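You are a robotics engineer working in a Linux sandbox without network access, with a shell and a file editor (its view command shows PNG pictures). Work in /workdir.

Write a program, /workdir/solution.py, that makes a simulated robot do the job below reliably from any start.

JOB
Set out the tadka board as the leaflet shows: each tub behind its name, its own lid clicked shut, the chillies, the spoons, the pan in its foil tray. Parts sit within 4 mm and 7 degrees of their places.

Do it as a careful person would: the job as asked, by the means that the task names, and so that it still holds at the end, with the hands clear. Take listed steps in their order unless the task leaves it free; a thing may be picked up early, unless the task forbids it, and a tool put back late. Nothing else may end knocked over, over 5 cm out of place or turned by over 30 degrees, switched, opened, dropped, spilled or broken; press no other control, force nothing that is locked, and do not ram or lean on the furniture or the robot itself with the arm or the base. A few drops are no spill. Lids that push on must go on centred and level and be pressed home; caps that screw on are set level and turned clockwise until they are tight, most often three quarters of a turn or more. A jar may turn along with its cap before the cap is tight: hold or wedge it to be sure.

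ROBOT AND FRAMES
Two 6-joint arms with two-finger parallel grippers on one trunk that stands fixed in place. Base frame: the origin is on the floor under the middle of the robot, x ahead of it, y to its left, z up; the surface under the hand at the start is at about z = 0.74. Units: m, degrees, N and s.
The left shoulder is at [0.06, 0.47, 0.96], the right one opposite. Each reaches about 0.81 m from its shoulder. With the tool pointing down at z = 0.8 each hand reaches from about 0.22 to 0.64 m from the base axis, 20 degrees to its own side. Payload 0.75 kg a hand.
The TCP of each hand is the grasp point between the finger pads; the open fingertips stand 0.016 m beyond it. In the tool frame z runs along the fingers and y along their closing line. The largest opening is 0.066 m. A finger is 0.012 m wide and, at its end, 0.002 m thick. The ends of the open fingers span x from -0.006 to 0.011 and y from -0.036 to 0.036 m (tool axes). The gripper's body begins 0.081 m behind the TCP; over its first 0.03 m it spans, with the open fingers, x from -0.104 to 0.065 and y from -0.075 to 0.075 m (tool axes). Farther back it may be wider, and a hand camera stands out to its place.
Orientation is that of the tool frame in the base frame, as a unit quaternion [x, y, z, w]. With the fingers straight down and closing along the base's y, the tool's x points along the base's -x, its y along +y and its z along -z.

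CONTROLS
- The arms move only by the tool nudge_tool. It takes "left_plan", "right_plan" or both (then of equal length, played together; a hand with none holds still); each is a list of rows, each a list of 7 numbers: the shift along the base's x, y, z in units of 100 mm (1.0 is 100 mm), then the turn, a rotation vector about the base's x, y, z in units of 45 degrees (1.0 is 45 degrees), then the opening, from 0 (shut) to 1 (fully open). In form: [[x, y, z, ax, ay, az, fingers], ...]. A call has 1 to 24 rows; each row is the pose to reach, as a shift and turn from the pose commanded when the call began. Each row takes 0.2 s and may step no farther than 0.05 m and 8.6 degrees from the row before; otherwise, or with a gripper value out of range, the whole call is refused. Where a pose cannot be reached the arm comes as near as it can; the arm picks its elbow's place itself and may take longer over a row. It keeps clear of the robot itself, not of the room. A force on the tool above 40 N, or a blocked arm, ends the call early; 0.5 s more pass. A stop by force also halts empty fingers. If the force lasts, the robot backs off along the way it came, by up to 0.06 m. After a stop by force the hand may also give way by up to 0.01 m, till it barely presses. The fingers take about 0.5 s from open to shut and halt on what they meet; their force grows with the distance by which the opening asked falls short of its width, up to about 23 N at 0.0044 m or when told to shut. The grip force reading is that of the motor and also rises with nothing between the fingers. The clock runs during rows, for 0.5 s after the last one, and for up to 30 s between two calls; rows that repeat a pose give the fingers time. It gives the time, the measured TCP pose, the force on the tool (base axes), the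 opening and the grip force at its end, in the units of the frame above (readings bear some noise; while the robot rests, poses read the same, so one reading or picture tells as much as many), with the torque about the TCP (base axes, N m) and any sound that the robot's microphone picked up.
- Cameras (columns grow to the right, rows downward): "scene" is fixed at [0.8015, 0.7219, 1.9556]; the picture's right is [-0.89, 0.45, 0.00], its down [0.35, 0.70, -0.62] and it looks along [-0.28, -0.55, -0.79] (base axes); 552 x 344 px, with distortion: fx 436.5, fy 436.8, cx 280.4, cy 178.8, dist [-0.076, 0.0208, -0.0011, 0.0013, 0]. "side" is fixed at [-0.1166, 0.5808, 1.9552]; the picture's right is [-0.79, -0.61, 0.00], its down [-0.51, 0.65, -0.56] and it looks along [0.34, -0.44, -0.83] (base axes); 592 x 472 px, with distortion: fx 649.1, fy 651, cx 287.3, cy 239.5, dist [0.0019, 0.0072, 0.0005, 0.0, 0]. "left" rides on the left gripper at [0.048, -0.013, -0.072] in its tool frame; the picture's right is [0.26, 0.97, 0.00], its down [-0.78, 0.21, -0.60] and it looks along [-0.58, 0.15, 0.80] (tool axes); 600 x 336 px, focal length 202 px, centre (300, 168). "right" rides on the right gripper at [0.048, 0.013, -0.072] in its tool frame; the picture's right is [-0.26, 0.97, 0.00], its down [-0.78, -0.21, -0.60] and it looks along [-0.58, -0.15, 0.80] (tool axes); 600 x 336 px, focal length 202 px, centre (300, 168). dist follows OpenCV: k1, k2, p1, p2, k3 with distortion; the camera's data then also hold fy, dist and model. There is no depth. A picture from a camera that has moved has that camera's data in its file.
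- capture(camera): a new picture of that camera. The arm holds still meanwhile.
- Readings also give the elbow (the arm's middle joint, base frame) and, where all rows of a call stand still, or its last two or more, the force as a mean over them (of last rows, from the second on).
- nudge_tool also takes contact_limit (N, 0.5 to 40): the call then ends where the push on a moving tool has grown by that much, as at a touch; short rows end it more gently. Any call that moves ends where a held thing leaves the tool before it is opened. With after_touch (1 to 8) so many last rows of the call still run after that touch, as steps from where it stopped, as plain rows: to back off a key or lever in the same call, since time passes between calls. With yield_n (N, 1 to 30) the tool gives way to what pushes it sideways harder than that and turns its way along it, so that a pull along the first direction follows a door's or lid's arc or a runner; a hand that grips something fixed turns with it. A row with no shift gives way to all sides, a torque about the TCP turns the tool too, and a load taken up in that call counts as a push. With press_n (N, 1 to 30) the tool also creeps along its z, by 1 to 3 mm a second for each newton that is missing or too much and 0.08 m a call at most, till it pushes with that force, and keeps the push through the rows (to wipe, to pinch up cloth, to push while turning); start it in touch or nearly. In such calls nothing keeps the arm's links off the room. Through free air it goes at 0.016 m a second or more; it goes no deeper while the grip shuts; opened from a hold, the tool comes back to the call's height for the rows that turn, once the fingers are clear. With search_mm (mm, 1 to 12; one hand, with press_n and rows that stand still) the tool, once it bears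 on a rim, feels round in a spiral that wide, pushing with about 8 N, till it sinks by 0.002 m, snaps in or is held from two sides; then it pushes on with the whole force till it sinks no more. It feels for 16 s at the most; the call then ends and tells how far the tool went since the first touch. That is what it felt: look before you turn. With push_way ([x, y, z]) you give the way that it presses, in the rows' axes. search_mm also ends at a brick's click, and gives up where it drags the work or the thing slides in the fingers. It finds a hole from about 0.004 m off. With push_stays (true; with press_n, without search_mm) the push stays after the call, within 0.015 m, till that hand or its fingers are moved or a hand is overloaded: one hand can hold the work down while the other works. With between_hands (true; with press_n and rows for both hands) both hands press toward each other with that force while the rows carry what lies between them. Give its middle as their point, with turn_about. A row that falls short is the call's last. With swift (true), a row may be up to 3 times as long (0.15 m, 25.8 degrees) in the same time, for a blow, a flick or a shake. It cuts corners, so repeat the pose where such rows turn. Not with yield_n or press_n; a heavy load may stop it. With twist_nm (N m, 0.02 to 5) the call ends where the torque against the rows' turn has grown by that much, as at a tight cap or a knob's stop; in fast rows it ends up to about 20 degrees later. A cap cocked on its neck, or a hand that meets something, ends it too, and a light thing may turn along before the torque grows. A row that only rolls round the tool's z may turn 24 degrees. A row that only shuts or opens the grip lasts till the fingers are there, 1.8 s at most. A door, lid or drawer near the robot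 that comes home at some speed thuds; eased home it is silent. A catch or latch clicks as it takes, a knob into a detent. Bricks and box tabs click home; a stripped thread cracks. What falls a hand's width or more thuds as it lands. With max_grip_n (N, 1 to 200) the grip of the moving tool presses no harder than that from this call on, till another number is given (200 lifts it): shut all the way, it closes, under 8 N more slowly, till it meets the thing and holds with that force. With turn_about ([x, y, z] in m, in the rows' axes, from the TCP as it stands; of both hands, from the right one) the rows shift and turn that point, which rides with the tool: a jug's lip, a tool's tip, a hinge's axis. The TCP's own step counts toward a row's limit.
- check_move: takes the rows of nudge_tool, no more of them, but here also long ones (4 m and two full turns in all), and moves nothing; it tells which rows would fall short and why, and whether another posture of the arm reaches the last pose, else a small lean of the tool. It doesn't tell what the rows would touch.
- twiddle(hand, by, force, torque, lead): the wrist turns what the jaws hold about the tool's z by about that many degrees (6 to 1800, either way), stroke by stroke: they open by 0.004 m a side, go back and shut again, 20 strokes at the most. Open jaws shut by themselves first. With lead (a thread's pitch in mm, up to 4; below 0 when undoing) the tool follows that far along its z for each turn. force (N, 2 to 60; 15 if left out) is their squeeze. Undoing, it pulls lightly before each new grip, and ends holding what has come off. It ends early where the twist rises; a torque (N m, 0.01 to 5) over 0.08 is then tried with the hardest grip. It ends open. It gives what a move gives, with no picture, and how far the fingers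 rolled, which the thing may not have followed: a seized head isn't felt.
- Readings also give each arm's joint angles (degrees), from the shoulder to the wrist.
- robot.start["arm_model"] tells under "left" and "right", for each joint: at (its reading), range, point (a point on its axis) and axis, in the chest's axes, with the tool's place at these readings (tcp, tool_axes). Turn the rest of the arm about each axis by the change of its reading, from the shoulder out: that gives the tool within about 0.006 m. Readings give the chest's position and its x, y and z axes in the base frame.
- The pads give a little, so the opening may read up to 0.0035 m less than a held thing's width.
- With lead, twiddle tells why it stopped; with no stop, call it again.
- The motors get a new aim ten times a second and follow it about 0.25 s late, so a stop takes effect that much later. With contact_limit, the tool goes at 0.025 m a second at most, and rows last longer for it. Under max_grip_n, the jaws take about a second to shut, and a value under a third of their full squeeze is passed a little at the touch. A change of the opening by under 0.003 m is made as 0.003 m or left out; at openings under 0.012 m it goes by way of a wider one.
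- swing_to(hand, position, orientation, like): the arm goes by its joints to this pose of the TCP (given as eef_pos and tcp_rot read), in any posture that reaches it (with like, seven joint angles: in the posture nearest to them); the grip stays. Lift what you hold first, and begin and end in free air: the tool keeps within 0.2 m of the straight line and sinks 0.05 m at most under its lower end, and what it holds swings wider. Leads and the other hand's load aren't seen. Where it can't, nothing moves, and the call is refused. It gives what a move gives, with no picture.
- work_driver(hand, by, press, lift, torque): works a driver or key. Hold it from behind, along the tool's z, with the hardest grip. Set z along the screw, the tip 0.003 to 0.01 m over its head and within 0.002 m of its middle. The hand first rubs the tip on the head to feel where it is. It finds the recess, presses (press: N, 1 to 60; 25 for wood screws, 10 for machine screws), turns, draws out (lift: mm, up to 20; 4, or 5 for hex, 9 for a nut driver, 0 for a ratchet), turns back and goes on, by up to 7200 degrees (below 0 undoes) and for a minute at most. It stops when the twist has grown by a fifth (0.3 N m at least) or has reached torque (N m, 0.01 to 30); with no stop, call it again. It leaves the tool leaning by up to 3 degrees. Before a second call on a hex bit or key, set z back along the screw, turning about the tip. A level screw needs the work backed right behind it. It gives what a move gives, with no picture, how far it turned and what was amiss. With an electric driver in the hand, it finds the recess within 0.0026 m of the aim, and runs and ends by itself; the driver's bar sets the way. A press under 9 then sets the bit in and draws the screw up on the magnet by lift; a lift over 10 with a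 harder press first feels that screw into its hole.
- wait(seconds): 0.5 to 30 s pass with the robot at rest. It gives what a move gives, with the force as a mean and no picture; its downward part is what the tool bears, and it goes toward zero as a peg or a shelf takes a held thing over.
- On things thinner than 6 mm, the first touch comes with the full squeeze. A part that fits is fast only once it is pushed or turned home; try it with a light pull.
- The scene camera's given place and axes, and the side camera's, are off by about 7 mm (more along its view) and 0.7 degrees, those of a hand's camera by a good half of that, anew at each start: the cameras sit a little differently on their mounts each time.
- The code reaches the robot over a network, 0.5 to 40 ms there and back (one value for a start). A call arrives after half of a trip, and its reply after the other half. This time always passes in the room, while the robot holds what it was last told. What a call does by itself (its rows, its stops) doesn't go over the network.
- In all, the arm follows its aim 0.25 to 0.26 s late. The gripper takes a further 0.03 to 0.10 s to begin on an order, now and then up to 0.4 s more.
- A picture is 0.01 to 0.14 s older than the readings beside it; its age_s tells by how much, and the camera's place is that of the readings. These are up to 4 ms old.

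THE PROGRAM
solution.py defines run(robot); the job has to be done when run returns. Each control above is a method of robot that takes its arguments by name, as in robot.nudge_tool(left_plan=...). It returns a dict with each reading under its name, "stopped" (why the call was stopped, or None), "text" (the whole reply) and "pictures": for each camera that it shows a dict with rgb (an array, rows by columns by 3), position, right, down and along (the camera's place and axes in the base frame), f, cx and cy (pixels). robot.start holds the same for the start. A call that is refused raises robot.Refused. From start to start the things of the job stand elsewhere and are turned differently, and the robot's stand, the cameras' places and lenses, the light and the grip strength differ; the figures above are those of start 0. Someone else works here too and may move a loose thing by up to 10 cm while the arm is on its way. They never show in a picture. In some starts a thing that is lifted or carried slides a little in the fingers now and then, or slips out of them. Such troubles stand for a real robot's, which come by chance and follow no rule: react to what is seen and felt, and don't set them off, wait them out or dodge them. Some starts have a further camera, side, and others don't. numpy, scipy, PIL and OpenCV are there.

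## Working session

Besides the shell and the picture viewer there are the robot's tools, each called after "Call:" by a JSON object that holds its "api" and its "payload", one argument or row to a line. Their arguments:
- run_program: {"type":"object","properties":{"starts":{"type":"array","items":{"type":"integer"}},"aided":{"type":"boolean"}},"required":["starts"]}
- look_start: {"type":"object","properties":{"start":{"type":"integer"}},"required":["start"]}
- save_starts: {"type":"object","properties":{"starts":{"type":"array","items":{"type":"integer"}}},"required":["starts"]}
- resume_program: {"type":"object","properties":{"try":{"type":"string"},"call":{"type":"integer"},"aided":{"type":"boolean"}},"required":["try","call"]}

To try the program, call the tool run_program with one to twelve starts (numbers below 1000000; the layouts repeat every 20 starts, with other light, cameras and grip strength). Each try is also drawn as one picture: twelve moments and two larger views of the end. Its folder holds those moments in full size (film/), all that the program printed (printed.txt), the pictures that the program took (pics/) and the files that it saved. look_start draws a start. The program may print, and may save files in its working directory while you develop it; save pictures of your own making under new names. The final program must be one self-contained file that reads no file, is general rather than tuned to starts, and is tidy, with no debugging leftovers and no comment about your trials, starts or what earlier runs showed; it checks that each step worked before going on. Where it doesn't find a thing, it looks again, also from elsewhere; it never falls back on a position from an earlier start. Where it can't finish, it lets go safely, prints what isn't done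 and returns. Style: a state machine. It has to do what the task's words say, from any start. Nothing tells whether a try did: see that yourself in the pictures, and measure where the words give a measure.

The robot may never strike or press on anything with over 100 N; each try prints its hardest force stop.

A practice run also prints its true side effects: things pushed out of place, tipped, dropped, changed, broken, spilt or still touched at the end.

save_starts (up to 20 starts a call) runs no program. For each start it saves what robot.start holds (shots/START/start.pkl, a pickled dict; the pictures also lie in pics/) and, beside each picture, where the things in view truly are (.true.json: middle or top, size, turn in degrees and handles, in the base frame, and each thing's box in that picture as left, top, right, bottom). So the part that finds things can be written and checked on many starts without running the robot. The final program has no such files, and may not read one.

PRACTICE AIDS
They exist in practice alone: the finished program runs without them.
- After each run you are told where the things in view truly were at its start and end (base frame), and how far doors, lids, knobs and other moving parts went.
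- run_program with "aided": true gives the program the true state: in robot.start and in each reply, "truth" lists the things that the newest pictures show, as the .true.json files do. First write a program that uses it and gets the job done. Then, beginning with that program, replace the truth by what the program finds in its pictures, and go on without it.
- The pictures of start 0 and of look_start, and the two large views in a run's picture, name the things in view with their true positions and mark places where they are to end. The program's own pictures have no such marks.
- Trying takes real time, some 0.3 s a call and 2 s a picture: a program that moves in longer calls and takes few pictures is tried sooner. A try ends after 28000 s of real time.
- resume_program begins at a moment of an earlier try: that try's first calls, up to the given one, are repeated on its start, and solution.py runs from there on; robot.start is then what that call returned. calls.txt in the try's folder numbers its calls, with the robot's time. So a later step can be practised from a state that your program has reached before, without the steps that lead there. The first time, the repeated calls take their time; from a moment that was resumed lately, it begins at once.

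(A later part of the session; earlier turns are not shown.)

```bash
cd /workdir; cat src/45_scene.py src/50_plan.py src/25_board.py; cat dev/part.sh dev/lg.sh dev/calls.py
```

```text
TABLE_SOLID = Solid(pose((0.5, 0, 0)), (1.0, 2.0, TABLE))
TRUNK = Solid(pose((0, 0, TABLE)), (0.35, 1.3, 0.095))
SIDE_FENCES = [Solid(pose((0.5, side * 0.76, TABLE)), (1.0, 0.2, 1.0)) for side in SIDES.values()]


class Scene:
    """What is known of the table: the board, the parts in the leaflet's order, and what they came on."""

    def __init__(self, calibration):
        self.calibration = calibration
        self.board, self.holder = Board("tadka board"), Holder("spoon holder")
        self.mats = [Mat("mat of the tubs"), Mat("mat of the pan")]
        self.tubs = [Tub(colour) for colour in WELLS]
        self.lids = [Lid(tub) for tub in self.tubs]
        self.chillies = [Chilli(f"{side} chilli", x) for side, x in zip(("left", "middle", "right"), GROOVES)]
        self.spoons = [Spoon("large spoon", SLOTS[0], 129.7, 20.7, 15.0),
                       Spoon("medium spoon", SLOTS[1], 117.6, 14.4, 10.3),
                       Spoon("small spoon", SLOTS[2], 106.2, 9.0, 6.0)]
        self.foil = Foil()
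        self.pan = Pan(self.foil)
        middle_first = self.spoons[1:] + self.spoons[:1]
        self.steps = [self.tubs, self.lids, self.chillies, middle_first, [self.foil], [self.pan]]
        self.parts = [self.pan, self.foil, *self.tubs, *self.lids, *self.chillies, *self.spoons]
        self.keep_out = [TRUNK, *SIDE_FENCES]

    def loose_solids(self, *but):
        return [solid for thing in (*self.parts, self.holder) if thing not in but for solid in thing.solids()]

    def obstacles(self, *but):
        return self.loose_solids(*but) + self.board.solids()[2:] + self.keep_out

    def supports(self):
        return [TABLE_SOLID, *self.board.solids()[:1], *(solid for mat in self.mats for solid in mat.solids())]

    def blinds(self, thing):
        """What may hide the thing from a camera."""
        return self.loose_solids(thing) + self.board.solids()[::2]

    def on_board(self, place):
        return self.board.solids()[0].distance(place[:3, 3] * (1, 1, 0) + UP * (BOARD_TOP - 0.01)) < 0

    def board_moved(self, place):
        for part in self.parts:
            if part.place is not None and self.board.place is not None and self.on_board(part.place):
                part.place = place @ inverse(self.board.place) @ part.place
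        self.board.place = place

    def watch_board(self, view):
        """Learns what the view tells of the board and the arm; tells whether it showed the board."""
        calibration, board, solids = self.calibration, self.board, self.loose_solids()
        view.camera, fit = calibration.camera(view.hand, view.q), None
        if board.place is not None:
            doubt = 2 * calibration.doubt(view.hand, view.q) + spread(1 * DEG, 4 * MM)
            fit = fit_outline([view], board.shape, board.place, doubt, view.eye, 30, solids, 3)
            if fit.seen < (60 if fit.share > 0.8 else 120 if fit.share > 0.65 else 200):
                return False
        if fit is None or fit.share <= 0.65:
            fit = find(board, [view], [], TABLE_AREA if fit is None else area_round(board.centre, 0.14))
            if fit is None or fit.seen < 200:
                return False
            calibration.loosen_board(0.1, fit.place)
        calibration.learn(view, fit)
        view.camera = calibration.camera(view.hand, view.q)
        self.board_moved(calibration.board)
        return True

    def by_label(self, tub, place, views):
        turn = tub.label_turn(place, views_of(tub, place, views, [], 10), self.blinds(tub))
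        return place @ pose(rotation=rot_z(turn))

    def note(self, thing, place, views):
        """Records a fitted place; a tub's turn comes from its label, a standing spoon's from its holder."""
        if isinstance(thing, Tub):
            place = self.by_label(thing, place, views)
            if self.on_board(place):
                self.lids[self.tubs.index(thing)].goal[:2, 3] = (inverse(self.board.place) @ place)[:2, 3]
        elif isinstance(thing, Lid) and thing.shut:
            tub = thing.base
            under = shifted(tub.place, (place[:3, 3] - tub.place[:3, 3]) * (1, 1, 0))
            turned = self.by_label(tub, under, views)
            tub.place = turned if tub.legible else under
        elif isinstance(thing, Spoon) and clearance(place[:3, 3], self.holder.solids()) < 5 * MM:
            place = spun(place, wrap(2 * (yaw_of(self.holder.place) - yaw_of(place))) / 2, place[:3, 3])
        thing.place = place

    def search(self, thing, views, area):
        solids = self.board.solids() if thing is self.holder else self.blinds(thing)
        fit = find(thing, views, solids, area)
        if fit is not None:
            self.note(thing, fit.place, views)
        if isinstance(thing, Part) and (fit is None or self.on_board(fit.place)):
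            found, thing.place = thing.place, self.board.place @ thing.goal
            if not self.refit(thing, views):
                thing.place = found

    def search_all(self, views):
        """Finds whatever is missing."""
        for part in self.parts:
            if part.place is None:
                self.search(part, views, TABLE_AREA)
        standing = [spoon for spoon in self.spoons if spoon.place is not None and tilt_of(spoon.place) < 20 * DEG]
        for thing, load in ((self.holder, standing), (self.mats[0], self.tubs + self.lids),
                            (self.mats[1], [self.pan, self.foil, *self.chillies, *standing])):
            centres = [part.centre for part in load if part.place is not None and not self.on_board(part.place)]
            if thing.place is None and centres:
                self.search(thing, views, area_round(np.mean(centres, 0), 0.06))

    def fence_off(self):
        """Keeps the hands out of the space behind the work, where the leaflet leans."""
        back = max(apply(thing.place, thing.points)[:, 0].max()
                   for thing in (self.board, *self.parts) if thing.place is not None)
        leaflet = Solid(pose((back + 0.11, 0, TABLE - 0.02), rot_y(18 * DEG)), (0.1, 0.55, 0.45))
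        self.keep_out = [TRUNK, *SIDE_FENCES, leaflet]

    def refit(self, thing, views):
        """Fits the thing near its known place, level or else askew; tells whether it is there."""
        solids, on_board = self.blinds(thing), self.on_board(thing.place)
        leeway = thing.leeway.copy()
        if on_board:
            leeway[5, 5] = (0.6 * MM) ** 2
        fits = [fit_thing(thing, thing.place, views, solids, 20, leeway + SLANT * (on_board and thing.large))]
        fits += [fit_thing(thing, self.board.place @ seat, views, solids, 0, leeway + SLANT)
                 for seat in thing.seats if on_board]
        fit = best_turned(thing, max(fits, key=lambda fit: fit.merit), views, solids)
        if fit.share < 0.7 and (on_board or not thing.accepts(fit)):
            askew = fit_askew(thing, thing.place, views, solids)
            fit = askew if askew.merit > 1.4 * fit.merit and askew.share > 0.65 else fit
        if not thing.accepts(fit):
            return False
        self.note(thing, fit.place, views)
        return True

    def check_neighbours(self, part, view):
        """Brings the things round a part up to date; tells whether none of them is plainly gone."""
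        all_there, level = True, spread([0, 0, 4 * DEG], [4 * MM, 4 * MM, 0])
        for thing in (self.holder, *self.parts):
            if thing is part or thing.place is None or self.on_board(thing.place):
                continue
            if norm(thing.centre - part.centre) < thing.reach + 0.08:
                whole = len(thing.shape(apply(inverse(thing.place), view.eye)))
                fit = fit_thing(thing, thing.place, [view], self.blinds(thing), 14, np.minimum(level, thing.leeway))
                if thing.accepts(fit) and fit.seen > 0.5 * whole:
                    thing.place = fit.place
                elif fit.seen > 0.7 * whole and fit.share < 0.3:
                    thing.lose()
                    all_there = False
        return all_there


# ----------------------------------------------------------------------------------------------
# Planning: which hand takes a thing by which grasp, and along which way it goes.
# ----------------------------------------------------------------------------------------------
STANDOFF = 0.05


def room_at(tools, points, needs, solids):
    """For each tool pose, the least spare room between these points of the tool and the solids."""
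    world = points @ np.swapaxes(tools[:, :3, :3], 1, 2) + tools[:, None, :3, 3]
    low, high = world.min((0, 1)), world.max((0, 1))
    near = [solid for solid in solids
            if norm(np.clip(solid.place[:3, 3], low, high) - solid.place[:3, 3]) < norm(solid.size) + 0.03]
    return (clearance(world, near) - needs).min(1)


def freedom(arm, tools):
    """From 0 (not at all) to 1, how freely the arm reaches these poses and those just above and behind."""
    stages = np.array([tools, backed(tools, STANDOFF), raised(tools, 0.06)])
    least = slack(arm.joints(stages)).min(0)
    return np.minimum(1, least / (25 * DEG)) * (least > LEAST_SLACK) * (tools[..., 2, 2] < -0.35)


def ease(arm, tools, gape, supports, obstacles, wanted=True):
    """From 0 (impossible) to 1, how easily the arm takes or leaves something at each of these poses."""
    scores = freedom(arm, tools) * wanted
    able = np.flatnonzero(scores)
    if len(able):
        tools, gripper = tools[able], gripper_points(gape)
        room = np.min([room_at(stage, *gripper, obstacles) for stage in (tools, backed(tools, 0.02), raised(tools, 0.03))]
                      + [room_at(backed(tools, STANDOFF), *gripper_points(FULL_OPENING), obstacles)], 0)
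        clear = (room > 0) & (room_at(tools, *gripper, supports) > 0)
        scores[able] *= clear * np.minimum(1, 0.3 + room / (10 * MM))
    return scores


def route(arm, start, target, solids, width, load=()):
    """The corners of the lowest clear way to the target, or None. load: points that the tool carries."""
    points, needs = gripper_points(width)
    sags = [2 * MM + 0.1 * norm(point - FINGERTIP) for point in load]
    points, needs = np.vstack([points, *load]), np.r_[needs, sags]
    for height in min(start[2, 3], target[2, 3]) + np.arange(0, 0.25, 0.01):
        first, last = (raised(tool, max(0.0, height - tool[2, 3])) for tool in (start, target))
        middle = between(arm.hand, first, last, 0.5)
        outward = unit((middle[:3, 3] - shoulder(arm.hand)) * (1, 1, 0))
        for detour in [[]] + [[shifted(middle, outward * step)] for step in (0.05, -0.05, 0.1, -0.1, 0.16, -0.16)]:
            corners = [start, first, *detour, last, target]
            if arm.can_follow(steps_along(arm.hand, corners, 0.03)):
                level = np.array([first, *steps_along(arm.hand, corners[1:-1], 0.02)])
                if room_at(level, points, needs, solids).min() > 7 * MM:
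                    return [corner for before, corner in zip(corners, corners[1:])
                            if norm(twist_between(before, corner)) > 2 * MM] or [target]
                break
    return None


def viewpoint(point, heading, lean, distance):
    """The tool's pose from which the camera sees the point just below the fingertips."""
    rotation = tool_rotation(heading, lean)
    return pose(point - rotation @ (CAMERA + distance * rot_y(-22 * DEG) @ UP), rotation)


@dataclass
class Transfer:
    """One hand's way with a part, between two places that are given in the board's frame."""
    arm: Arm
    grasp: np.ndarray
    origin: np.ndarray
    target: np.ndarray


class Planner:
    """Finds the easiest way for a part to its goal, by way of another place if one grasp won't do."""
    GOOD = 0.25

    def __init__(self, scene, arms, part):
        self.scene, self.arms, self.part = scene, arms, part
        self.supports, self.obstacles = scene.supports(), scene.obstacles(part, part.base)

    def eases(self, place, wanted=(True, True)):
        return np.array([ease(arm, place @ self.part.tools, self.part.gape, self.supports, self.obstacles, want)
                         for arm, want in zip(self.arms, wanted)])

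    def final_eases(self, goal, wanted=(True, True)):
        liking = self.part.grasp_liking(inverse(self.scene.board.place) @ goal)
        return liking * self.eases(raised(goal, max(0.0, self.part.drop)), [want & (liking > 0) for want in wanted])

    def joined(self, first, second):
        return np.minimum(first, second) ** 0.7 * np.maximum(first, second) ** 0.3 * self.part.liking

    def turns_of(self, place, count):
        return [spun(place, k * 2 * math.pi / count, apply(place, self.part.middle)) for k in range(count)]

    def goals(self):
        goal = self.scene.board.place @ self.part.goal
        return self.turns_of(goal, 16 if self.part.large else 8) if self.part.any_yaw else [goal]

    def stations(self):
        """Places where the part could be set down to take it anew."""
        part = self.part
        if isinstance(part, RoundPart):
            return self.turns_of(part.place, 12)[1:] + (self.turns_of(self.goals()[0], 12) if not part.any_yaw else [])
        rest = min(part.rests, key=lambda rest: norm(rest.attitude[2, :3] - part.place[2, :3]))
        if rest.hidden > 0:
            return []
        places = [pose(apply(mat.place, (x, y, 9 * MM))) @ rest.attitude for mat in self.scene.mats
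                  if mat.place is not None for x in np.arange(-2, 3) * 0.045 for y in np.arange(-2, 3) * 0.03]
        return [place for spot in places if clearance(apply(spot, part.middle), self.obstacles) > 0.03
                for place in self.turns_of(spot, 12) if self.has_room(place)]

    def has_room(self, place):
        points = apply(place, self.part.load)
        under = points * (1, 1, 0) + UP * (MAT_TOP - 1 * MM)
        return clearance(points, self.obstacles).min() > 12 * MM and clearance(under, self.supports[2:]).max() < 0

    def options(self):
        """Pairs of a target and how well each arm's grasps serve on the way by it."""
        here = self.eases(self.part.place)
        liked = here * self.part.liking
        wanted = liked > 0.5 * liked.max() if self.part.any_yaw else here > 0
        options = [(goal, self.joined(here, self.final_eases(goal, wanted))) for goal in self.goals()]
        if max(scores.max() for _, scores in options) < self.GOOD:
            ends = np.max([self.final_eases(goal) for goal in self.goals()], 0)
            for station in self.stations():
                there = self.eases(station, (here > 0) | (ends > 0))
                options.append((station, 0.5 * np.minimum(self.joined(here, there), self.joined(there, ends).max())))
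        return options

    def plan(self):
        options, part = self.options(), self.part
        scores = np.array([scores for _, scores in options])
        for flat in np.argsort(-scores, axis=None)[:30]:
            option, hand, grasp = np.unravel_index(flat, scores.shape)
            arm, tool, target = self.arms[hand], part.tools[grasp], options[option][0]
            if scores.flat[flat] > 0 and route(arm, part.place @ tool, target @ tool, self.supports + self.obstacles,
                                               part.girth, apply(inverse(tool), part.load)):
                to_board = inverse(self.scene.board.place)
                return Transfer(arm, tool, to_board @ part.place, to_board @ target)
        return None


# ----------------------------------------------------------------------------------------------
# The board. Its frame lies in the middle of its top face, x to its right and y to its back.
# ----------------------------------------------------------------------------------------------
TABLE = 0.74
MAT_TOP = 0.749
BOARD_TOP = 0.766
WELLS = {"yellow": (0.038, 0.092), "green": (0.110, 0.092), "red": (0.038, 0.012),
         "black": (0.110, 0.012), "white": (0.038, -0.068), "blue": (0.110, -0.068)}
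SPICES = {"yellow": "ghee", "green": "hing", "red": "cumin",
          "black": "mustard", "white": "garlic", "blue": "turmeric"}
WELL_RADIUS = 0.0224
HOLE_DEPTH = 0.0138
RECESS, RECESS_RADIUS = (-0.073, -0.060), 0.063
FOIL_SEAT = (-0.0714, -0.0602)
GROOVES, GROOVE_Y = (-0.113, -0.073, -0.033), 0.052
TRAY_TOP, TRAY_FLOOR = 0.0062, 0.002
SLOTS, SLOT_Y = (-0.1191, -0.0711, -0.0311), 0.114
RAIL_TOP, SLOT_FLOOR = 0.036, 0.002
RAIL = Solid(pose([-0.0731, 0.1139, 0]), (0.1244, 0.0219, RAIL_TOP))


def make_board_outline():
    outline = Outline().rectangle(-0.145, 0.145, -0.13, 0.13, 0, 7 * MM)
    for x, y in WELLS.values():
        outline.arc((x, y, 0), WELL_RADIUS, 30, FALLS)
        outline.rectangle(x - 0.0282, x + 0.0282, y - 0.04, y - 0.0267, 0, 4.5 * MM, RISES)
    outline.arc((*RECESS, 0), RECESS_RADIUS, 60, FALLS)
    outline.rectangle(-0.1354, -0.0108, 0.011, 0.093, TRAY_TOP, 6 * MM, RISES)
    for x in GROOVES:
        outline.rectangle(x - 0.013, x + 0.0128, GROOVE_Y - 0.0352, GROOVE_Y + 0.0352, TRAY_TOP, 6 * MM, FALLS)
    outline.rectangle(-0.1353, -0.0109, 0.103, 0.1248, RAIL_TOP, 4 * MM)
    for x in SLOTS:
        outline.rectangle(x - 0.0073, x + 0.0073, SLOT_Y - 0.0019, SLOT_Y + 0.0019, RAIL_TOP, 2.4 * MM, FALLS)
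    return outline


BOARD_OUTLINE = make_board_outline()


def board_shape(eye):
    return BOARD_OUTLINE[~RAIL.hides(eye, BOARD_OUTLINE.points, -0.3 * MM)]
#!/bin/bash
# part.sh RUN pattern : log blocks of states whose header matches the pattern
awk -v p="$2" '/^[A-Z]/{on=($0~p)} on' /workdir/runs/$1*/log.txt | grep -v "left the tool\|^CARRY\|^SET_DOWN\|^CHECK\|^APPROACH" | sed -E 's/(ok|FAIL) ([0-9.]+\/[0-9]+ ){4,}/\1 ... /; s/ +/ /g; s/ board [0-9.]+\/[0-9]+//' | cut -c1-${3:-170}
#!/bin/bash
grep -v "^PLAN\|^APPROACH\|^CARRY\|^SET_DOWN\|^CHECK\|left the tool" /workdir/runs/$1*/log.txt | sed -E 's/(ok|FAIL) ([0-9.]+\/[0-9]+ ){4,}/\1 ... /' | cut -c1-230
"""calls.py RUN a b [thing]: per-call readings"""
from util import *
run,a,b=sys.argv[1],int(sys.argv[2]),int(sys.argv[3]); names=sys.argv[4:]
L=pickle.load(open(glob.glob(f'/workdir/runs/{run}*/log.pkl')[0],'rb'))
for i in range(a,min(b+1,len(L))):
    n,k,r=L[i]
    if n=='capture': print(i,'capture'); continue
    o=[]
    for h in ('left','right'):
        if k.get(h+'_plan') is not None:
            p=np.array(k[h+'_plan']); o+=[h[0],len(p),'d',(p[-1,:3]*100).round(1),'pos',(np.array(r[h+'_eef_pos'])*1000).round(1),'F',r[h+'_contact_force'],'w %.1f g %.1f'%(r[h+'_gripper_width']*1000,r[h+'_grip_force'])]
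    for t in r.get('truth') or []:
        if any(m in t['name'] for m in names): o+=[(np.array(t['centre'])*1000).round(),t['yaw'],t['tilt']]
    print(i,*o,(r.get('stopped') or '')[:40],r.get('heard') or '')
```

```bash
cd /workdir; dev/part.sh 075_start82 "black lid|mustard|Not done" 200 | head -70; echo ======; dev/part.sh 075_start84 "red lid|cumin|INSPECT" 200 | head -70
```

```text
PLAN mustard tub #157 t244
 right head -4->-16 lean 20 off 0mm 0d cpu 0.4
 refit mustard tub p40 ok 0.77/57 change r[-0. 0. 0.] s[0.3 1.4 0.3] legible True
GRASP mustard tub #159 t246
 w 40.5 g 31.9
 held p41 0.71/42 r[-0.3 -2.9 0.1] s[-0.3 -0. -1.3] w 40.5 legible True
 held p42 0.79/43 r[-0.5 -0.5 0.2] s[ 3.5 0.3 -5. ] w 40.5 legible True
 held p43 0.67/42 r[-0.2 -1.8 0.1] s[-0.3 -0.1 -1.4] w 40.5 legible True
 lower [0. 0.] -> -0.3 r[-0.1 -0.1 0.2] s[-0.1 -0.1 1.7] [-0.4, -0.1, 1.5]
 refit mustard tub p44 ok ... change r[-0.9 -0.1 0. ] s[ 2.8 -2. -4.2] miss r[ 0.1 -0.9 0. ] s[ 2. 2.8 -4.2] legible True
 refit mustard tub p46 ok ... change r[ 1.8 -4.9 1. ] s[ 3.1 0.6 -2.1] miss r[4.9 1.8 1. ] s[-0.6 3.1 -2.1] legible True
PLAN mustard tub #186 t273
 right head 0->-0 lean 25 off 0mm 0d cpu 0.4
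 refit mustard tub p47 ok 0.85/33 change r[ 0. -0. -0.] s[ 0.3 0. -0.1] miss r[4.9 1.8 1. ] s[-0.7 3.4 -2.1] legible True
GRASP mustard tub #188 t278
 w 40.8 g 31.8
 held p48 0.60/43 r[ 0.5 1.2 -0.1] s[ 1.1 -0. -1.6] w 40.8 legible True
 held p49 0.51/43 r[ 0.5 1.2 -0.1] s[ 1.1 -0. -1.6] w 40.8 legible True
 lower [0. 0.] -> 0.2 r[ 0.1 -0.3 0. ] s[0.8 0.2 2.2] [0.1, -0.1, 1.5]
 refit mustard tub p50 ok ... change r[ 3.1 -1.1 2. ] s[ 3.5 1.5 -4. ] miss r[1. 3.1 2. ] s[-1.5 3.5 -4. ] legible True
 refit mustard tub p52 ok ... change r[ 3. -3.1 0.9] s[ 2.2 1.5 -2.2] miss r[3. 3.1 0.9] s[-1.6 2.2 -2.2] legible True
PLAN black lid #347 t478
 right head -30->194 lean 10 off 0mm 45d cpu 1.5
 refit black lid p82 ok 0.87/60 change r[-0. -0. 0.] s[ 0. -0.5 -0.3] 
GRASP black lid #349 t484
 w 46.6 g 32.2
 held p83 0.70/44 r[-0.8 3.3 0.2] s[ 0.1 -0.4 -0.2] w 46.6 
 held p84 0.72/46 r[-0.9 2.7 0.3] s[ 0.3 -0.4 0.1] w 46.6 
 lower [0. 0.] -> 3.6 r[ 0. 0.2 -0.3] s[ 0.7 -0.8 4.6] [-1.0, -1.0, 7.5]
 refit black lid p85 FAIL ... change r[0. 0. 0.] s[0. 0. 0.] miss r[ 0. 0. -45.] s[ 0. -0. -0.] 
 refit black lid p87 FAIL ... change r[0. 0. 0.] s[0. 0. 0.] miss r[ 0. 0. -45.] s[-0. 0. -0.] 
 LOST black lid
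FIND black lid #373 t520
 search black lid [ 445. -140. 741.] tilt 13
 missing [] cpu 2
PLAN black lid #441 t624
 LOST black lid
 !! Setback no grasp will do
RECOVER black lid #441 t624
FIND black lid #444 t632
 search black lid [ 444. -138. 746.] tilt 0
 missing [] cpu 1
PLAN black lid #451 t644
 right head 90->-45 lean 30 off 0mm 45d cpu 0.4
 refit black lid p106 FAIL ... change r[0. 0. 0.] s[0. 0. 0.] 
 LOST black lid
FIND black lid #454 t652
 search black lid [ 442. -141. 742.] tilt 18
 missing [] cpu 2
PLAN black lid #461 t666
 !! Setback no grasp will do
RECOVER black lid #461 t666
PLAN black lid #461 t666
 !! Setback no grasp will do
RECOVER black lid #461 t666
PLAN black lid #461 t666
 LOST black lid
 !! Setback no grasp will do
RECOVER black lid #461 t666
FIND black lid #461 t666
 search black lid [ 443. -142. 741.] tilt 18
 missing [] cpu 2
PLAN black lid #468 t695
 !! Setback no grasp will do
RECOVER black lid #468 t695
PLAN black lid #468 t695
 !! Setback no grasp will do
RECOVER black lid #468 t695
PLAN black lid #468 t695
 LOST black lid
======
PLAN cumin tub #121 t217
 right head -32->-30 lean 20 off 0mm 0d cpu 0.4
 refit cumin tub p34 ok 0.93/57 change r[-0. 0. 1.] s[-0.4 0.6 0.7] legible True
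GRASP cumin tub #123 t220
 w 40.9 g 33.1
 held p35 0.83/42 r[-0.3 -1.6 0.1] s[-0.8 -0. -0.4] w 40.8 legible True
 held p36 0.86/42 r[-0.2 1. 0.1] s[-0.4 0.1 -1.2] w 40.9 legible True
 lower [0. 0.] -> 0.8 r[0. 0.3 0.2] s[-0.7 1. 2.8] [-1.7, -0.6, 6.4]
 refit cumin tub p37 ok 0.88/34 change r[ 0. -0. -2.] s[-0.6 0.2 -0.2] miss r[ 0. 0. -2.] s[-0.2 -0.6 -0.2] legible True
PLAN red lid #257 t381
 right head -75->150 lean 10 off 0mm 45d cpu 1.4
 refit red lid p60 ok 0.97/60 change r[-0. -0. -0.] s[-1.3 0.4 -0.1] 
GRASP red lid #259 t387
 w 46.0 g 32.6
 held p61 0.82/45 r[ 0.2 -0.3 -0. ] s[-0. -0.2 -0.7] w 46.0 
 held p62 0.60/45 r[ 0.2 -0.3 -0. ] s[-0. -0.2 -0.7] w 46.0 
 lower [0. 0.] -> 1.7 r[-0.1 0.2 -0.1] s[ 0.2 -0.7 2.7] [0.3, -0.5, 6.2]
 refit red lid p63 ok 0.70/60 change r[ 0. -0. 0.] s[-1.2 -0.8 0.4] miss r[ 0. 0. -45.] s[ 0.7 -1.2 0.4] 
PRESS red lid #273 t409
 push 10 r[ 0.1 -0.1 -0. ] s[ 0.4 -0.2 0.3] [0.8, 0.6, 14.4] 
 push 16 r[ 0.1 -0.1 0. ] s[ 0.3 -0.2 -1. ] [3.1, 3.4, 17.7] snap
 refit red lid p64 ok 0.94/52 change r[-0. 0. -0.] s[ 1.3 -0.6 -0.2] miss r[ -0. 0. -45.] s[ 1.3 0.2 -1.8] 
 refit red lid p65 ok 0.83/115 change r[-0. -0. 0.] s[-0.1 -0.2 0.4] miss r[ 0. 0. -45.] s[ 1.5 0. -1.4] 
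 label -4.0 True
INSPECT #724 t1018
 refit pan p153 ok ... change r[-1.2 0.9 1.1] s[-1.5 -0.5 1.6] miss r[-0.8 -0.5 1. ] s[ 1.3 -0.2 -0.9] 
 refit yellow lid p153 ok ... change r[-0.4 -5. 0.3] s[-0.1 -1.5 0.1] miss r[ 4.9 1.5 -44.7] s[-0.3 -0.3 -1.3] 
 label 1.0 True
 refit green lid p153 ok 0.71/159 change r[-0. -0. 0.] s[-1.3 -0.3 0.4] miss r[ 0. 0. -45.] s[ 0.4 -0.3 -0.8] 
 label -0.0 True
 refit red lid p153 ok 0.80/130 change r[ 0. -0. -0.] s[-1.1 -0.1 0.5] miss r[ 0. 0. -45.] s[ 1.6 -1.1 -0.8] 
 label -6.0 True
 refit black lid p153 ok ... change r[-2.6 -3.6 -0.4] s[-1.1 -0.3 1.5] miss r[ 4.4 -1.1 -45.4] s[ 0.7 -0. -1.8] 
 label -3.0 True
 refit white lid p153 ok 0.76/83 change r[-0. -0. -0.] s[-0.9 0.2 0.3] miss r[ 0. 0. -45.] s[-0.1 -1.2 0.7] 
 label 0.0 True
 refit blue lid p153 ok ... change r[-3.6 -3.7 0.1] s[ 0.5 -0.4 -0.8] miss r[ 4.9 -2. -44.8] s[ 0.4 0.7 -2. ] 
 label 0.0 True
 refit left chilli p153 ok ... change r[-0. 0. 0.6] s[1.8 0.1 0.1] miss r[-0. -0. -0.9] s[-0.9 0.2 0. ] 
 refit middle chilli p153 ok ... change r[-0. 0. -1.4] s[0.2 0. 0.2] miss r[-0. -0. -1.2] s[ 0.1 -2.1 0.6] 
 refit right chilli p153 ok 0.74/125 change r[-0. 0. -1.4] s[-2.5 -0.4 0.6] miss r[-0. -0. -1.1] s[ 1.4 -4.9 0.4] 
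 refit right chilli p155 ok 0.72/230 change r[-0. 0. -0.4] s[-0.2 -0.1 -0.2] miss r[-0. -0. -0.1] s[ 1.2 -2.6 -0.3] 
 refit large spoon p155 ok 0.90/293 change r[ 0.3 0.3 -2.8] s[-2.8 -0.7 0. ] miss r[-0.3 0.5 -2.1] s[-0.2 0.3 -0. ] 
 refit medium spoon p155 ok 0.93/233 change r[ 0. -0.1 0.6] s[-1.4 -0.8 -0. ] miss r[-0.6 0.3 -2.4] s[-0.5 1.1 -0.5] 
 refit small spoon p155 ok 0.90/175 change r[ 0.5 -0.5 0. ] s[ 2.9 -0.5 -0.6] miss r[ 0.6 0.5 -0.6] s[-0. 0.8 -0.6] 
PLAN red lid #738 t1052
 right head 150->150 lean 10 off 0mm 45d cpu 2.0
 refit red lid p156 ok ... change r[ 0. -0. 0.] s[-0.1 0.7 0.4] miss r[ 0. 0. -45.] s[ 0.9 -1.2 -0.4] 
 refit red lid p157 ok ... change r[ 0. -0. -0.] s[ 0.1 -0.4 0.3] miss r[ 0. 0. -45.] s[ 1.3 -1.1 -0.1] 
 refit red lid p158 ok ... change r[-0. -0. -0.] s[ 0.3 -0.5 0.3] miss r[ 0. 0. -45.] s[ 1.8 -0.8 0.2] 
 label -4.0 True
INSPECT #747 t1074
 refit pan p162 ok 0.95/203 change r[ 0.5 0.1 -0.4] s[ 0.8 -0.2 -0.6] miss r[-0.8 0. 0.5] s[ 1.5 0.6 -1.5] 
 refit yellow lid p162 ok 0.87/113 change r[-0. -0. -0.] s[ 0.8 -0.6 -0.1] miss r[ 4.9 1.5 -44.7] s[ 0.3 0.5 -1.4] 
 label 0.0 True
 refit green lid p162 ok ... change r[-2.6 -3.8 0. ] s[ 0.5 -0.4 -0.4] miss r[ 4.6 -1. -45. ] s[ 0.8 0.1 -1.2] 
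 label -0.0 True
 refit red lid p162 ok 0.74/136 change r[ 0. -0. 0.] s[-0.4 -0. -0.5] miss r[ 0. 0. -45.] s[ 1.9 -1.2 -0.3] 
 label -6.0 True
 refit black lid p162 ok 0.78/134 change r[ 0. -0. -0.] s[ 0.6 -0.4 -0.1] miss r[ 4.4 -1.1 -45.4] s[ 1.1 0.6 -2. ] 
 label -2.0 True
 refit white lid p162 ok 0.81/88 change r[-0. -0. 0.] s[ 0.3 -0.9 -0.3] miss r[ 0. 0. -45.] s[ 0.8 -0.8 0.4] 
 label 0.0 True
 refit blue lid p162 ok 0.89/106 change r[-0. -0. -0.] s[-0.1 -1.6 0. ] miss r[ 4.9 -2. -44.8] s[ 2. 0.6 -2. ] 
 label 1.0 True
 refit left chilli p162 ok 0.76/150 change r[-0. 0. 0.4] s[ 1.3 0.3 -0.1] miss r[-0. -0. -0.4] s[-1.2 1.4 -0.1] 
 refit middle chilli p162 ok 0.72/117 change r[0. 0. 0.1] s[-0.2 -0.5 0.1] miss r[-0. -0. -1.1] s[ 0.6 -2.4 0.7] 
 refit right chilli p162 ok 0.74/125 change r[-0. 0. -1.] s[ 1. -0.3 0.1] miss r[-0. -0. -1.1] s[ 1.5 -1.6 -0.2] 
 refit large spoon p162 ok 0.93/296 change r[-0. 0.4 1.6] s[1.8 0.8 0.1] miss r[-0.8 0.4 -0.4] s[-1.1 2.1 0.1] 
 refit medium spoon p162 ok 0.97/233 change r[-0.3 0.3 -0.4] s[ 1. -0. 0.1] miss r[-0.9 0.1 -2.8] s[-0.5 2.1 -0.4] 
```

```bash
cd /workdir; cat dev/trace.py exp/truthlog.py; cat src/40_find.py
```

```text
# ---- development only: tracing -------------------------------------------------------------
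import pickle, time, traceback, copy
_F=open('log.txt','w'); _SNAP=[]; _REC=[]; _J=[None]; _FITS=[]
np.set_printoptions(precision=1,suppress=True,linewidth=200)
import builtins
def _log(*a): builtins.print(*a,file=_F,flush=True)
import io,zlib
class _P(pickle.Pickler):
    def persistent_id(s,o):
        if isinstance(o,Rec): return '@robot'
        if isinstance(o,type) and o.__module__==__name__: return o.__name__
        if isinstance(o,dict) and 'pictures' in o: return ('@reply',{k:v for k,v in o.items() if k!='pictures'})
def _dumps(o): b=io.BytesIO(); _P(b).dump(o); return zlib.compress(b.getvalue(),1)
def _loads(b,robot):
    u=pickle.Unpickler(io.BytesIO(zlib.decompress(b))) if 0 else type('U',(pickle.Unpickler,),{'persistent_load':lambda s,p: robot if p=='@robot' else p[1] if isinstance(p,tuple) else globals()[p]})(io.BytesIO(zlib.decompress(b)))
    return u.load()
def _fmt(tw): return f"r{(tw[:3]/DEG).round(1)} s{(tw[3:]/MM).round(1)}"
def _wrap(cls,name,after):
    f=getattr(cls,name)
    def g(s,*a,**k):
        before=after(s,None,None,*a,**k); r=f(s,*a,**k)
        try: after(s,before if before is not None else True,r,*a,**k)
        except Exception as e: _log('  trace',name,repr(e)[:60])
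        return r
    setattr(cls,name,g)
_fo=fit_outline
def fit_outline(*a,**k):
    r=_fo(*a,**k); _FITS.append(r); del _FITS[:-30]; return r
def _state(name):
    f=getattr(Job,name)
    def g(s):
        R=s.robot; c=time.process_time()
        if name in('choose','plan'):
            _SNAP.append((len(R.log)-1,len(_REC),name,_dumps(s.__dict__)))
        if name!='choose': _log(f"{name.upper()} {s.part.name if s.part else ''} #{len(R.log)-1} t{max(a.reply['time'] for a in s.arms):.0f}")
        try: r=f(s)
        except Exception as e: _log('  !!',type(e).__name__,str(e)[:80]); raise
        if name=='plan' and r is State.APPROACH:
            t=s.transfer; tl=s.part.place@t.grasp; m=twist_between(s.part.goal,t.target)
            _log(f"  {t.arm.hand} head {heading_of(t.arm.hand,tl)/DEG:.0f}->{heading_of(t.arm.hand,s.scene.board.place@t.target@t.grasp)/DEG:.0f} lean {180-tilt_of(tl)/DEG:.0f}{'' if tl[2,0]<=0 else 'neg'} off {norm(m[3:])/MM:.0f}mm {norm(m[:3])/DEG:.0f}d cpu {time.process_time()-c:.1f}")
        if name in('survey','find'): _log('  missing',[t.name for t in (*s.scene.parts,s.scene.holder,*s.scene.mats) if t.place is None],f'cpu {time.process_time()-c:.0f}')
        if name in('survey','bring_board') and s.scene.board.place is not None: b=s.scene.board.place; _log(f"  board {b[0,3]:.3f} {b[1,3]:.3f} {yaw_of(b)/DEG:.1f} cpu {time.process_time()-c:.0f}")
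        if name=='grasp': _log(f"  w {s.transfer.arm.width/MM:.1f} g {s.transfer.arm.reply[s.transfer.arm.hand+'_grip_force']}")
        return r
    setattr(Job,name,g)
for _n in State:
    if _n is not State.END: _state(_n.name.lower())
def _pic(s,b,r):
    if b is not None: j=_J[0]; _REC.append(dict(hand=s.hand,q=s.q.copy(),width=s.width,call=len(j.robot.log)-1,part=j.part.name if j.part else None,held=None if j.held is None else j.held.copy(),taken=j.taken))
_wrap(Arm,'picture',_pic)
def _look(s,b,r,arm):
    if b is not None: _REC[-1].update(camera=r.camera.copy(),tool=arm.tool,board=s.scene.board.place,places={t.name:t.place for t in (*s.scene.parts,s.scene.holder)})
_wrap(Job,'look',_look)
def _refit(s,b,r,thing,views):
    if b is None: _FITS.clear(); return thing.place
    d=twist_between(b,thing.place); m=twist_between(thing.goal,inverse(s.board.place)@thing.place)
    _log(f"  refit {thing.name} p{len(_REC)} {'ok' if r else 'FAIL'}",' '.join(f'{f.share:.2f}/{f.seen}' for f in _FITS),'change',_fmt(d),*(['miss',_fmt(m)] if s.on_board(thing.place) else []),f'legible {thing.legible}' if isinstance(thing,Tub) else '')
_wrap(Scene,'refit',_refit)
def _held(s,b,r,*a,**k):
    if b is None: _FITS.clear()
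    if b is not None: f=max((f for f in _FITS if norm(f.centre-apply(s.transfer.arm.tool,FINGERTIP))<.03),key=lambda f:f.merit); d=twist_between(s.taken@pose(inverse(s.taken)[:3,:3]@(FINGERTIP-s.taken[:3,3])),s.held@pose(inverse(s.taken)[:3,:3]@(FINGERTIP-s.taken[:3,3]))); _log(f"  held p{len(_REC)} {f.share:.2f}/{f.seen}",_fmt(d),f"w {s.transfer.arm.width/MM:.1f} board {_FITS[0].share:.2f}/{_FITS[0].seen}",f'legible {s.part.legible}' if isinstance(s.part,Tub) else '')
_wrap(Job,'see_held',_held)
def _lower(s,b,r,nudge):
    if b is not None: _log(f"  lower {nudge/MM} -> {r/MM:.1f}",_fmt(twist_between(s.way_in()[-1],s.transfer.arm.tool)),s.transfer.arm.reply[s.transfer.arm.hand+'_contact_force'])
_wrap(Job,'lower',_lower)
def _push(s,b,r,contact,force):
    if b is not None: _log(f"  push {force}",_fmt(twist_between(contact,s.tool)),s.reply[s.hand+'_contact_force'],s.reply.get('heard') or '')
_wrap(Arm,'push_down',_push)
def _read(s,b,r,reply):
    if b is not None and (reply.get("stopped") or reply.get("heard") not in(None,"snap")): _log("  EVENT",s.hand,(reply.get("stopped") or "").replace("; the commanded pose is now the measured one","")[-60:],reply.get('heard'))
_wrap(Arm,'read',_read)
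def _loosen(s,b,r,shift,place=None):
    if b is not None and shift>1.1*MM: _log(f'  loosen {shift/MM:.1f}')
_wrap(Calibration,'loosen_board',_loosen)
def _lose(s,b,r):
    if b is None and s.place is not None: _log('  LOST',s.name)
_wrap(Thing,'lose',_lose)
def _note(s,b,r,thing,views,area):
    if b is not None and _J[0].part is not None: _log('  search',thing.name,None if thing.place is None else (thing.place[:3,3]/MM).round(),'' if thing.place is None else f'tilt {tilt_of(thing.place)/DEG:.0f}')
_wrap(Scene,'search',_note)
def _REFRESH(s):
    new=Scene(s.calibration)
    for a,b in zip(s.scene.parts+[s.scene.board],new.parts+[new.board]):
        for k in ('goal','seats','tools','liking','body','load','points','middle','reach','clouds','rests'):
            if k in b.__dict__: setattr(a,k,getattr(b,k))
_init=Job.__init__; _run=run
def _newinit(s,robot):
    _J[0]=s
    if not globals().get('RESUME'): _init(s,robot)
    else:
        import base64; s.__dict__.update(_loads(base64.b64decode(RESUME),robot)); _REFRESH(s)
        Job.survey=lambda s: State.CHOOSE
        for a in s.arms: a.grip=0.
Job.__init__=_newinit
def run(robot):
    R=Rec(robot); t0=time.time()
    try: _run(R)
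    except Exception: _log(traceback.format_exc()); print(traceback.format_exc()[-600:])
    finally:
        _log(f'real {time.time()-t0:.0f}s'); R.dump(); pickle.dump(_REC,open('rec.pkl','wb')); pickle.dump(_SNAP,open('snap.pkl','wb'))
def _nip(s,b,r,*a):
    if b is None: return len(s.robot.log)
    _log('  nip',' '.join(f"{q[s.hand+'_gripper_width']/MM:.1f}/{q[s.hand+'_grip_force']:.1f}" for n,a,q in s.robot.log[b:][1::2]))
_wrap(Arm,'nip',_nip)
_PRINTED=[]
def print(*a):
    _PRINTED.append(a)
    if len(_PRINTED)<5 or not str(a[0]).startswith('Setback'): builtins.print(*(str(x).replace('Setback on trying to ','')[-150:] if str(x).startswith('Setback') else x for x in a))
def _examine(s,b,r,part,*a,**k):
    if b is not None and isinstance(part,Lid) and part.shut: _log(f"  label {wrap(yaw_of(part.base.place)-yaw_of(s.scene.board.place))/DEG:.1f} {part.base.legible}")
_wrap(Job,'examine',_examine)
def _T(s,name):
    for n,k,r in s.robot.log[::-1]:
        for t in r.get('truth') or []:
            if name in t['name']: return t
def _ft(s):
    t,b=_T(s,'foil'),_T(s,'board')
    return t and b and '%d/%dy%d'%(round(t['centre'][2]*1000-765),t['tilt'],(t['yaw']-b['yaw'])%22.5)
_mv=Arm.move
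def _move(s,*a,**k):
    r=_mv(s,*a,**k); j=_J[0]
    if 'push' in k:
        p=apply(inverse(j.scene.board.place@j.scene.foil.goal)@s.tool,FINGER_EDGES[1])/MM
        j.pk=getattr(j,'pk',[])+['(%.1f %.1f)'%(norm(p[:2]),p[2]),_ft(j)]
    elif k.get('stride')==.008 and getattr(j,'pk',0): j.pk+=[_ft(j),'|']
    return r
Arm.move=_move
_ck=Job.check
def _check(s):
    if s.part is s.scene.foil: _log('  POKES',*getattr(s,'pk',[]),'now',_ft(s)); s.pk=[]
    return _ck(s)
Job.check=_check


# ----------------------------------------------------------------------------------------------
# Finding a thing anywhere on the table.
# ----------------------------------------------------------------------------------------------
TABLE_AREA = np.array([[0.18, -0.58], [0.78, 0.58]])
SIGHT = 0.45
SLANT = spread([7 * DEG, 7 * DEG, 0], 5 * MM)


def area_round(point, reach):
    return np.clip([point[:2] - reach, point[:2] + reach], *TABLE_AREA)


def clearance(points, solids):
    return np.min([solid.distance(points) for solid in solids] + [np.ones(points.shape[:-1])], 0)


def likely_places(thing, views, solids, rest, height, area, count):
    """The poses, lying in this way, at which the thing's outline best agrees with the views."""
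    xs, ys = (np.arange(low, high + thing.grain, thing.grain) for low, high in area.T)
    grid = np.stack(np.meshgrid(xs, ys, [height], indexing="ij"), -1).reshape(-1, 3)
    vacant = clearance(grid + UP * apply(rest.attitude, thing.middle)[2], solids) > 0
    yaws = np.arange(rest.yaws) * rest.period / rest.yaws
    outline = thing.shape(thing.typical_eye).placed(rest.attitude)
    outline = outline[outline.points[:, 2] >= rest.hidden].thinned(30 + round(200 * thing.reach))
    few = outline.thinned(7)
    total, weight = np.zeros((2, len(grid), len(yaws)), np.float32)
    for view in views:
        slopes = view.slopes(outline.paint, 0.5 * thing.grain / MM)
        offsets = view.eye - grid
        distances = np.linalg.norm(offsets, axis=1)
        ahead = vacant & (-offsets @ view.camera[:3, 2] > 0.4 * distances) & (distances < SIGHT + thing.reach)
        cells, turns = np.nonzero(ahead[:, None] & (total > 0.15 * (weight - 0.6)))
        for first in range(0, len(cells), 8000):
            cell, turn = cells[first:first + 8000], turns[first:first + 8000]
            facing = np.arctan2(offsets[cell, 1], offsets[cell, 0]) if rest.yaws == 1 else yaws[turn]
            agreed, seen = sweep(view, slopes, few, grid[cell], facing)
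            hopeful = agreed > 0.17 * seen
            agreed[hopeful], seen[hopeful] = sweep(view, slopes, outline, grid[cell[hopeful]], facing[hopeful])
            nearness = np.minimum(1, (0.25 + thing.reach) / distances[cell]) ** 2
            total[cell, turn] += agreed * nearness
            weight[cell, turn] += seen * nearness
    scores = (total - 0.2 * weight) / (weight.max(1, keepdims=True) + 1)
    best = peaks_of(scores.max(1).reshape(len(xs), -1), count)
    return [pose(grid[cell], rot_z(yaws[scores[cell].argmax()])) @ rest.attitude
            for cell in best if scores[cell].max() > 0]


def views_of(thing, place, views, solids, count):
    """The views that show most of the thing from nearest."""
    points = apply(place, thing.shape(thing.typical_eye).thinned(24).points)
    worth = [view.sees(points, solids).mean() / norm(view.eye - points.mean(0)) for view in views]
    return [views[k] for k in np.argsort(worth)[::-1][:count] if worth[k] > 0.3 / (SIGHT + thing.reach)]


def fit_thing(thing, guess, views, solids, search=0, leeway=None):
    """Fits a thing that rests about as guessed."""
    views = views_of(thing, guess, views, solids, 5)
    if not views:
        return Fit(guess, guess[:3, 3])
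    return fit_outline(views, thing.shape, guess, thing.leeway if leeway is None else leeway,
                       apply(guess, thing.middle), search, solids, tries=2)


def fit_askew(thing, guess, views, solids):
    """Fits a thing that may lean to any side."""
    leans = np.vstack([np.zeros(3), 12 * DEG * bearings(np.arange(6) * 60 * DEG)])
    guesses = [twisted(guess, np.r_[lean, 0, 0, 0], apply(guess, thing.middle)) for lean in leans]
    return max((fit_thing(thing, guess, views, solids, 16, thing.leeway + SLANT) for guess in guesses),
               key=lambda fit: fit.merit)


def best_turned(thing, fit, views, solids):
    """Where a fit leaves something to be desired, the best of it and of those that look much like it."""
    turns = thing.lookalikes if fit.share < 0.8 else ()
    return max([fit, *(fit_thing(thing, fit.place @ pose(rotation=rot_z(turn * DEG)), views, solids) for turn in turns)],
               key=lambda fit: fit.merit)


def find(thing, views, solids, area):
    """The fit of the thing if the views show it in this area, else None."""
    def worth(fit):
        return fit.matched / (fit.seen + 60) * min(1, 2 * fit.painted)

    doubtful = []
    for rest in thing.rests:
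        for height in rest.heights:
            fits = []
            for guess in likely_places(thing, views, solids, rest, height, area, 6):
                socket = [Solid(pose(guess[:3, 3]), (0.03, 0.03, rest.hidden))] if rest.hidden > 0 else []
                fits.append(fit_thing(thing, guess, views, solids + socket, 12 if thing.grain > 8 * MM else 0))
            if fits and thing.accepts(max(fits, key=worth)):
                return best_turned(thing, max(fits, key=worth), views, solids)
            doubtful += fits
    fits = [fit_askew(thing, fit.place, views, solids) for fit in sorted(doubtful, key=worth)[-2:]
            if isinstance(thing, Part)]
    return max((fit for fit in fits if thing.accepts(fit) and fit.share > 0.65), key=worth, default=None)
```

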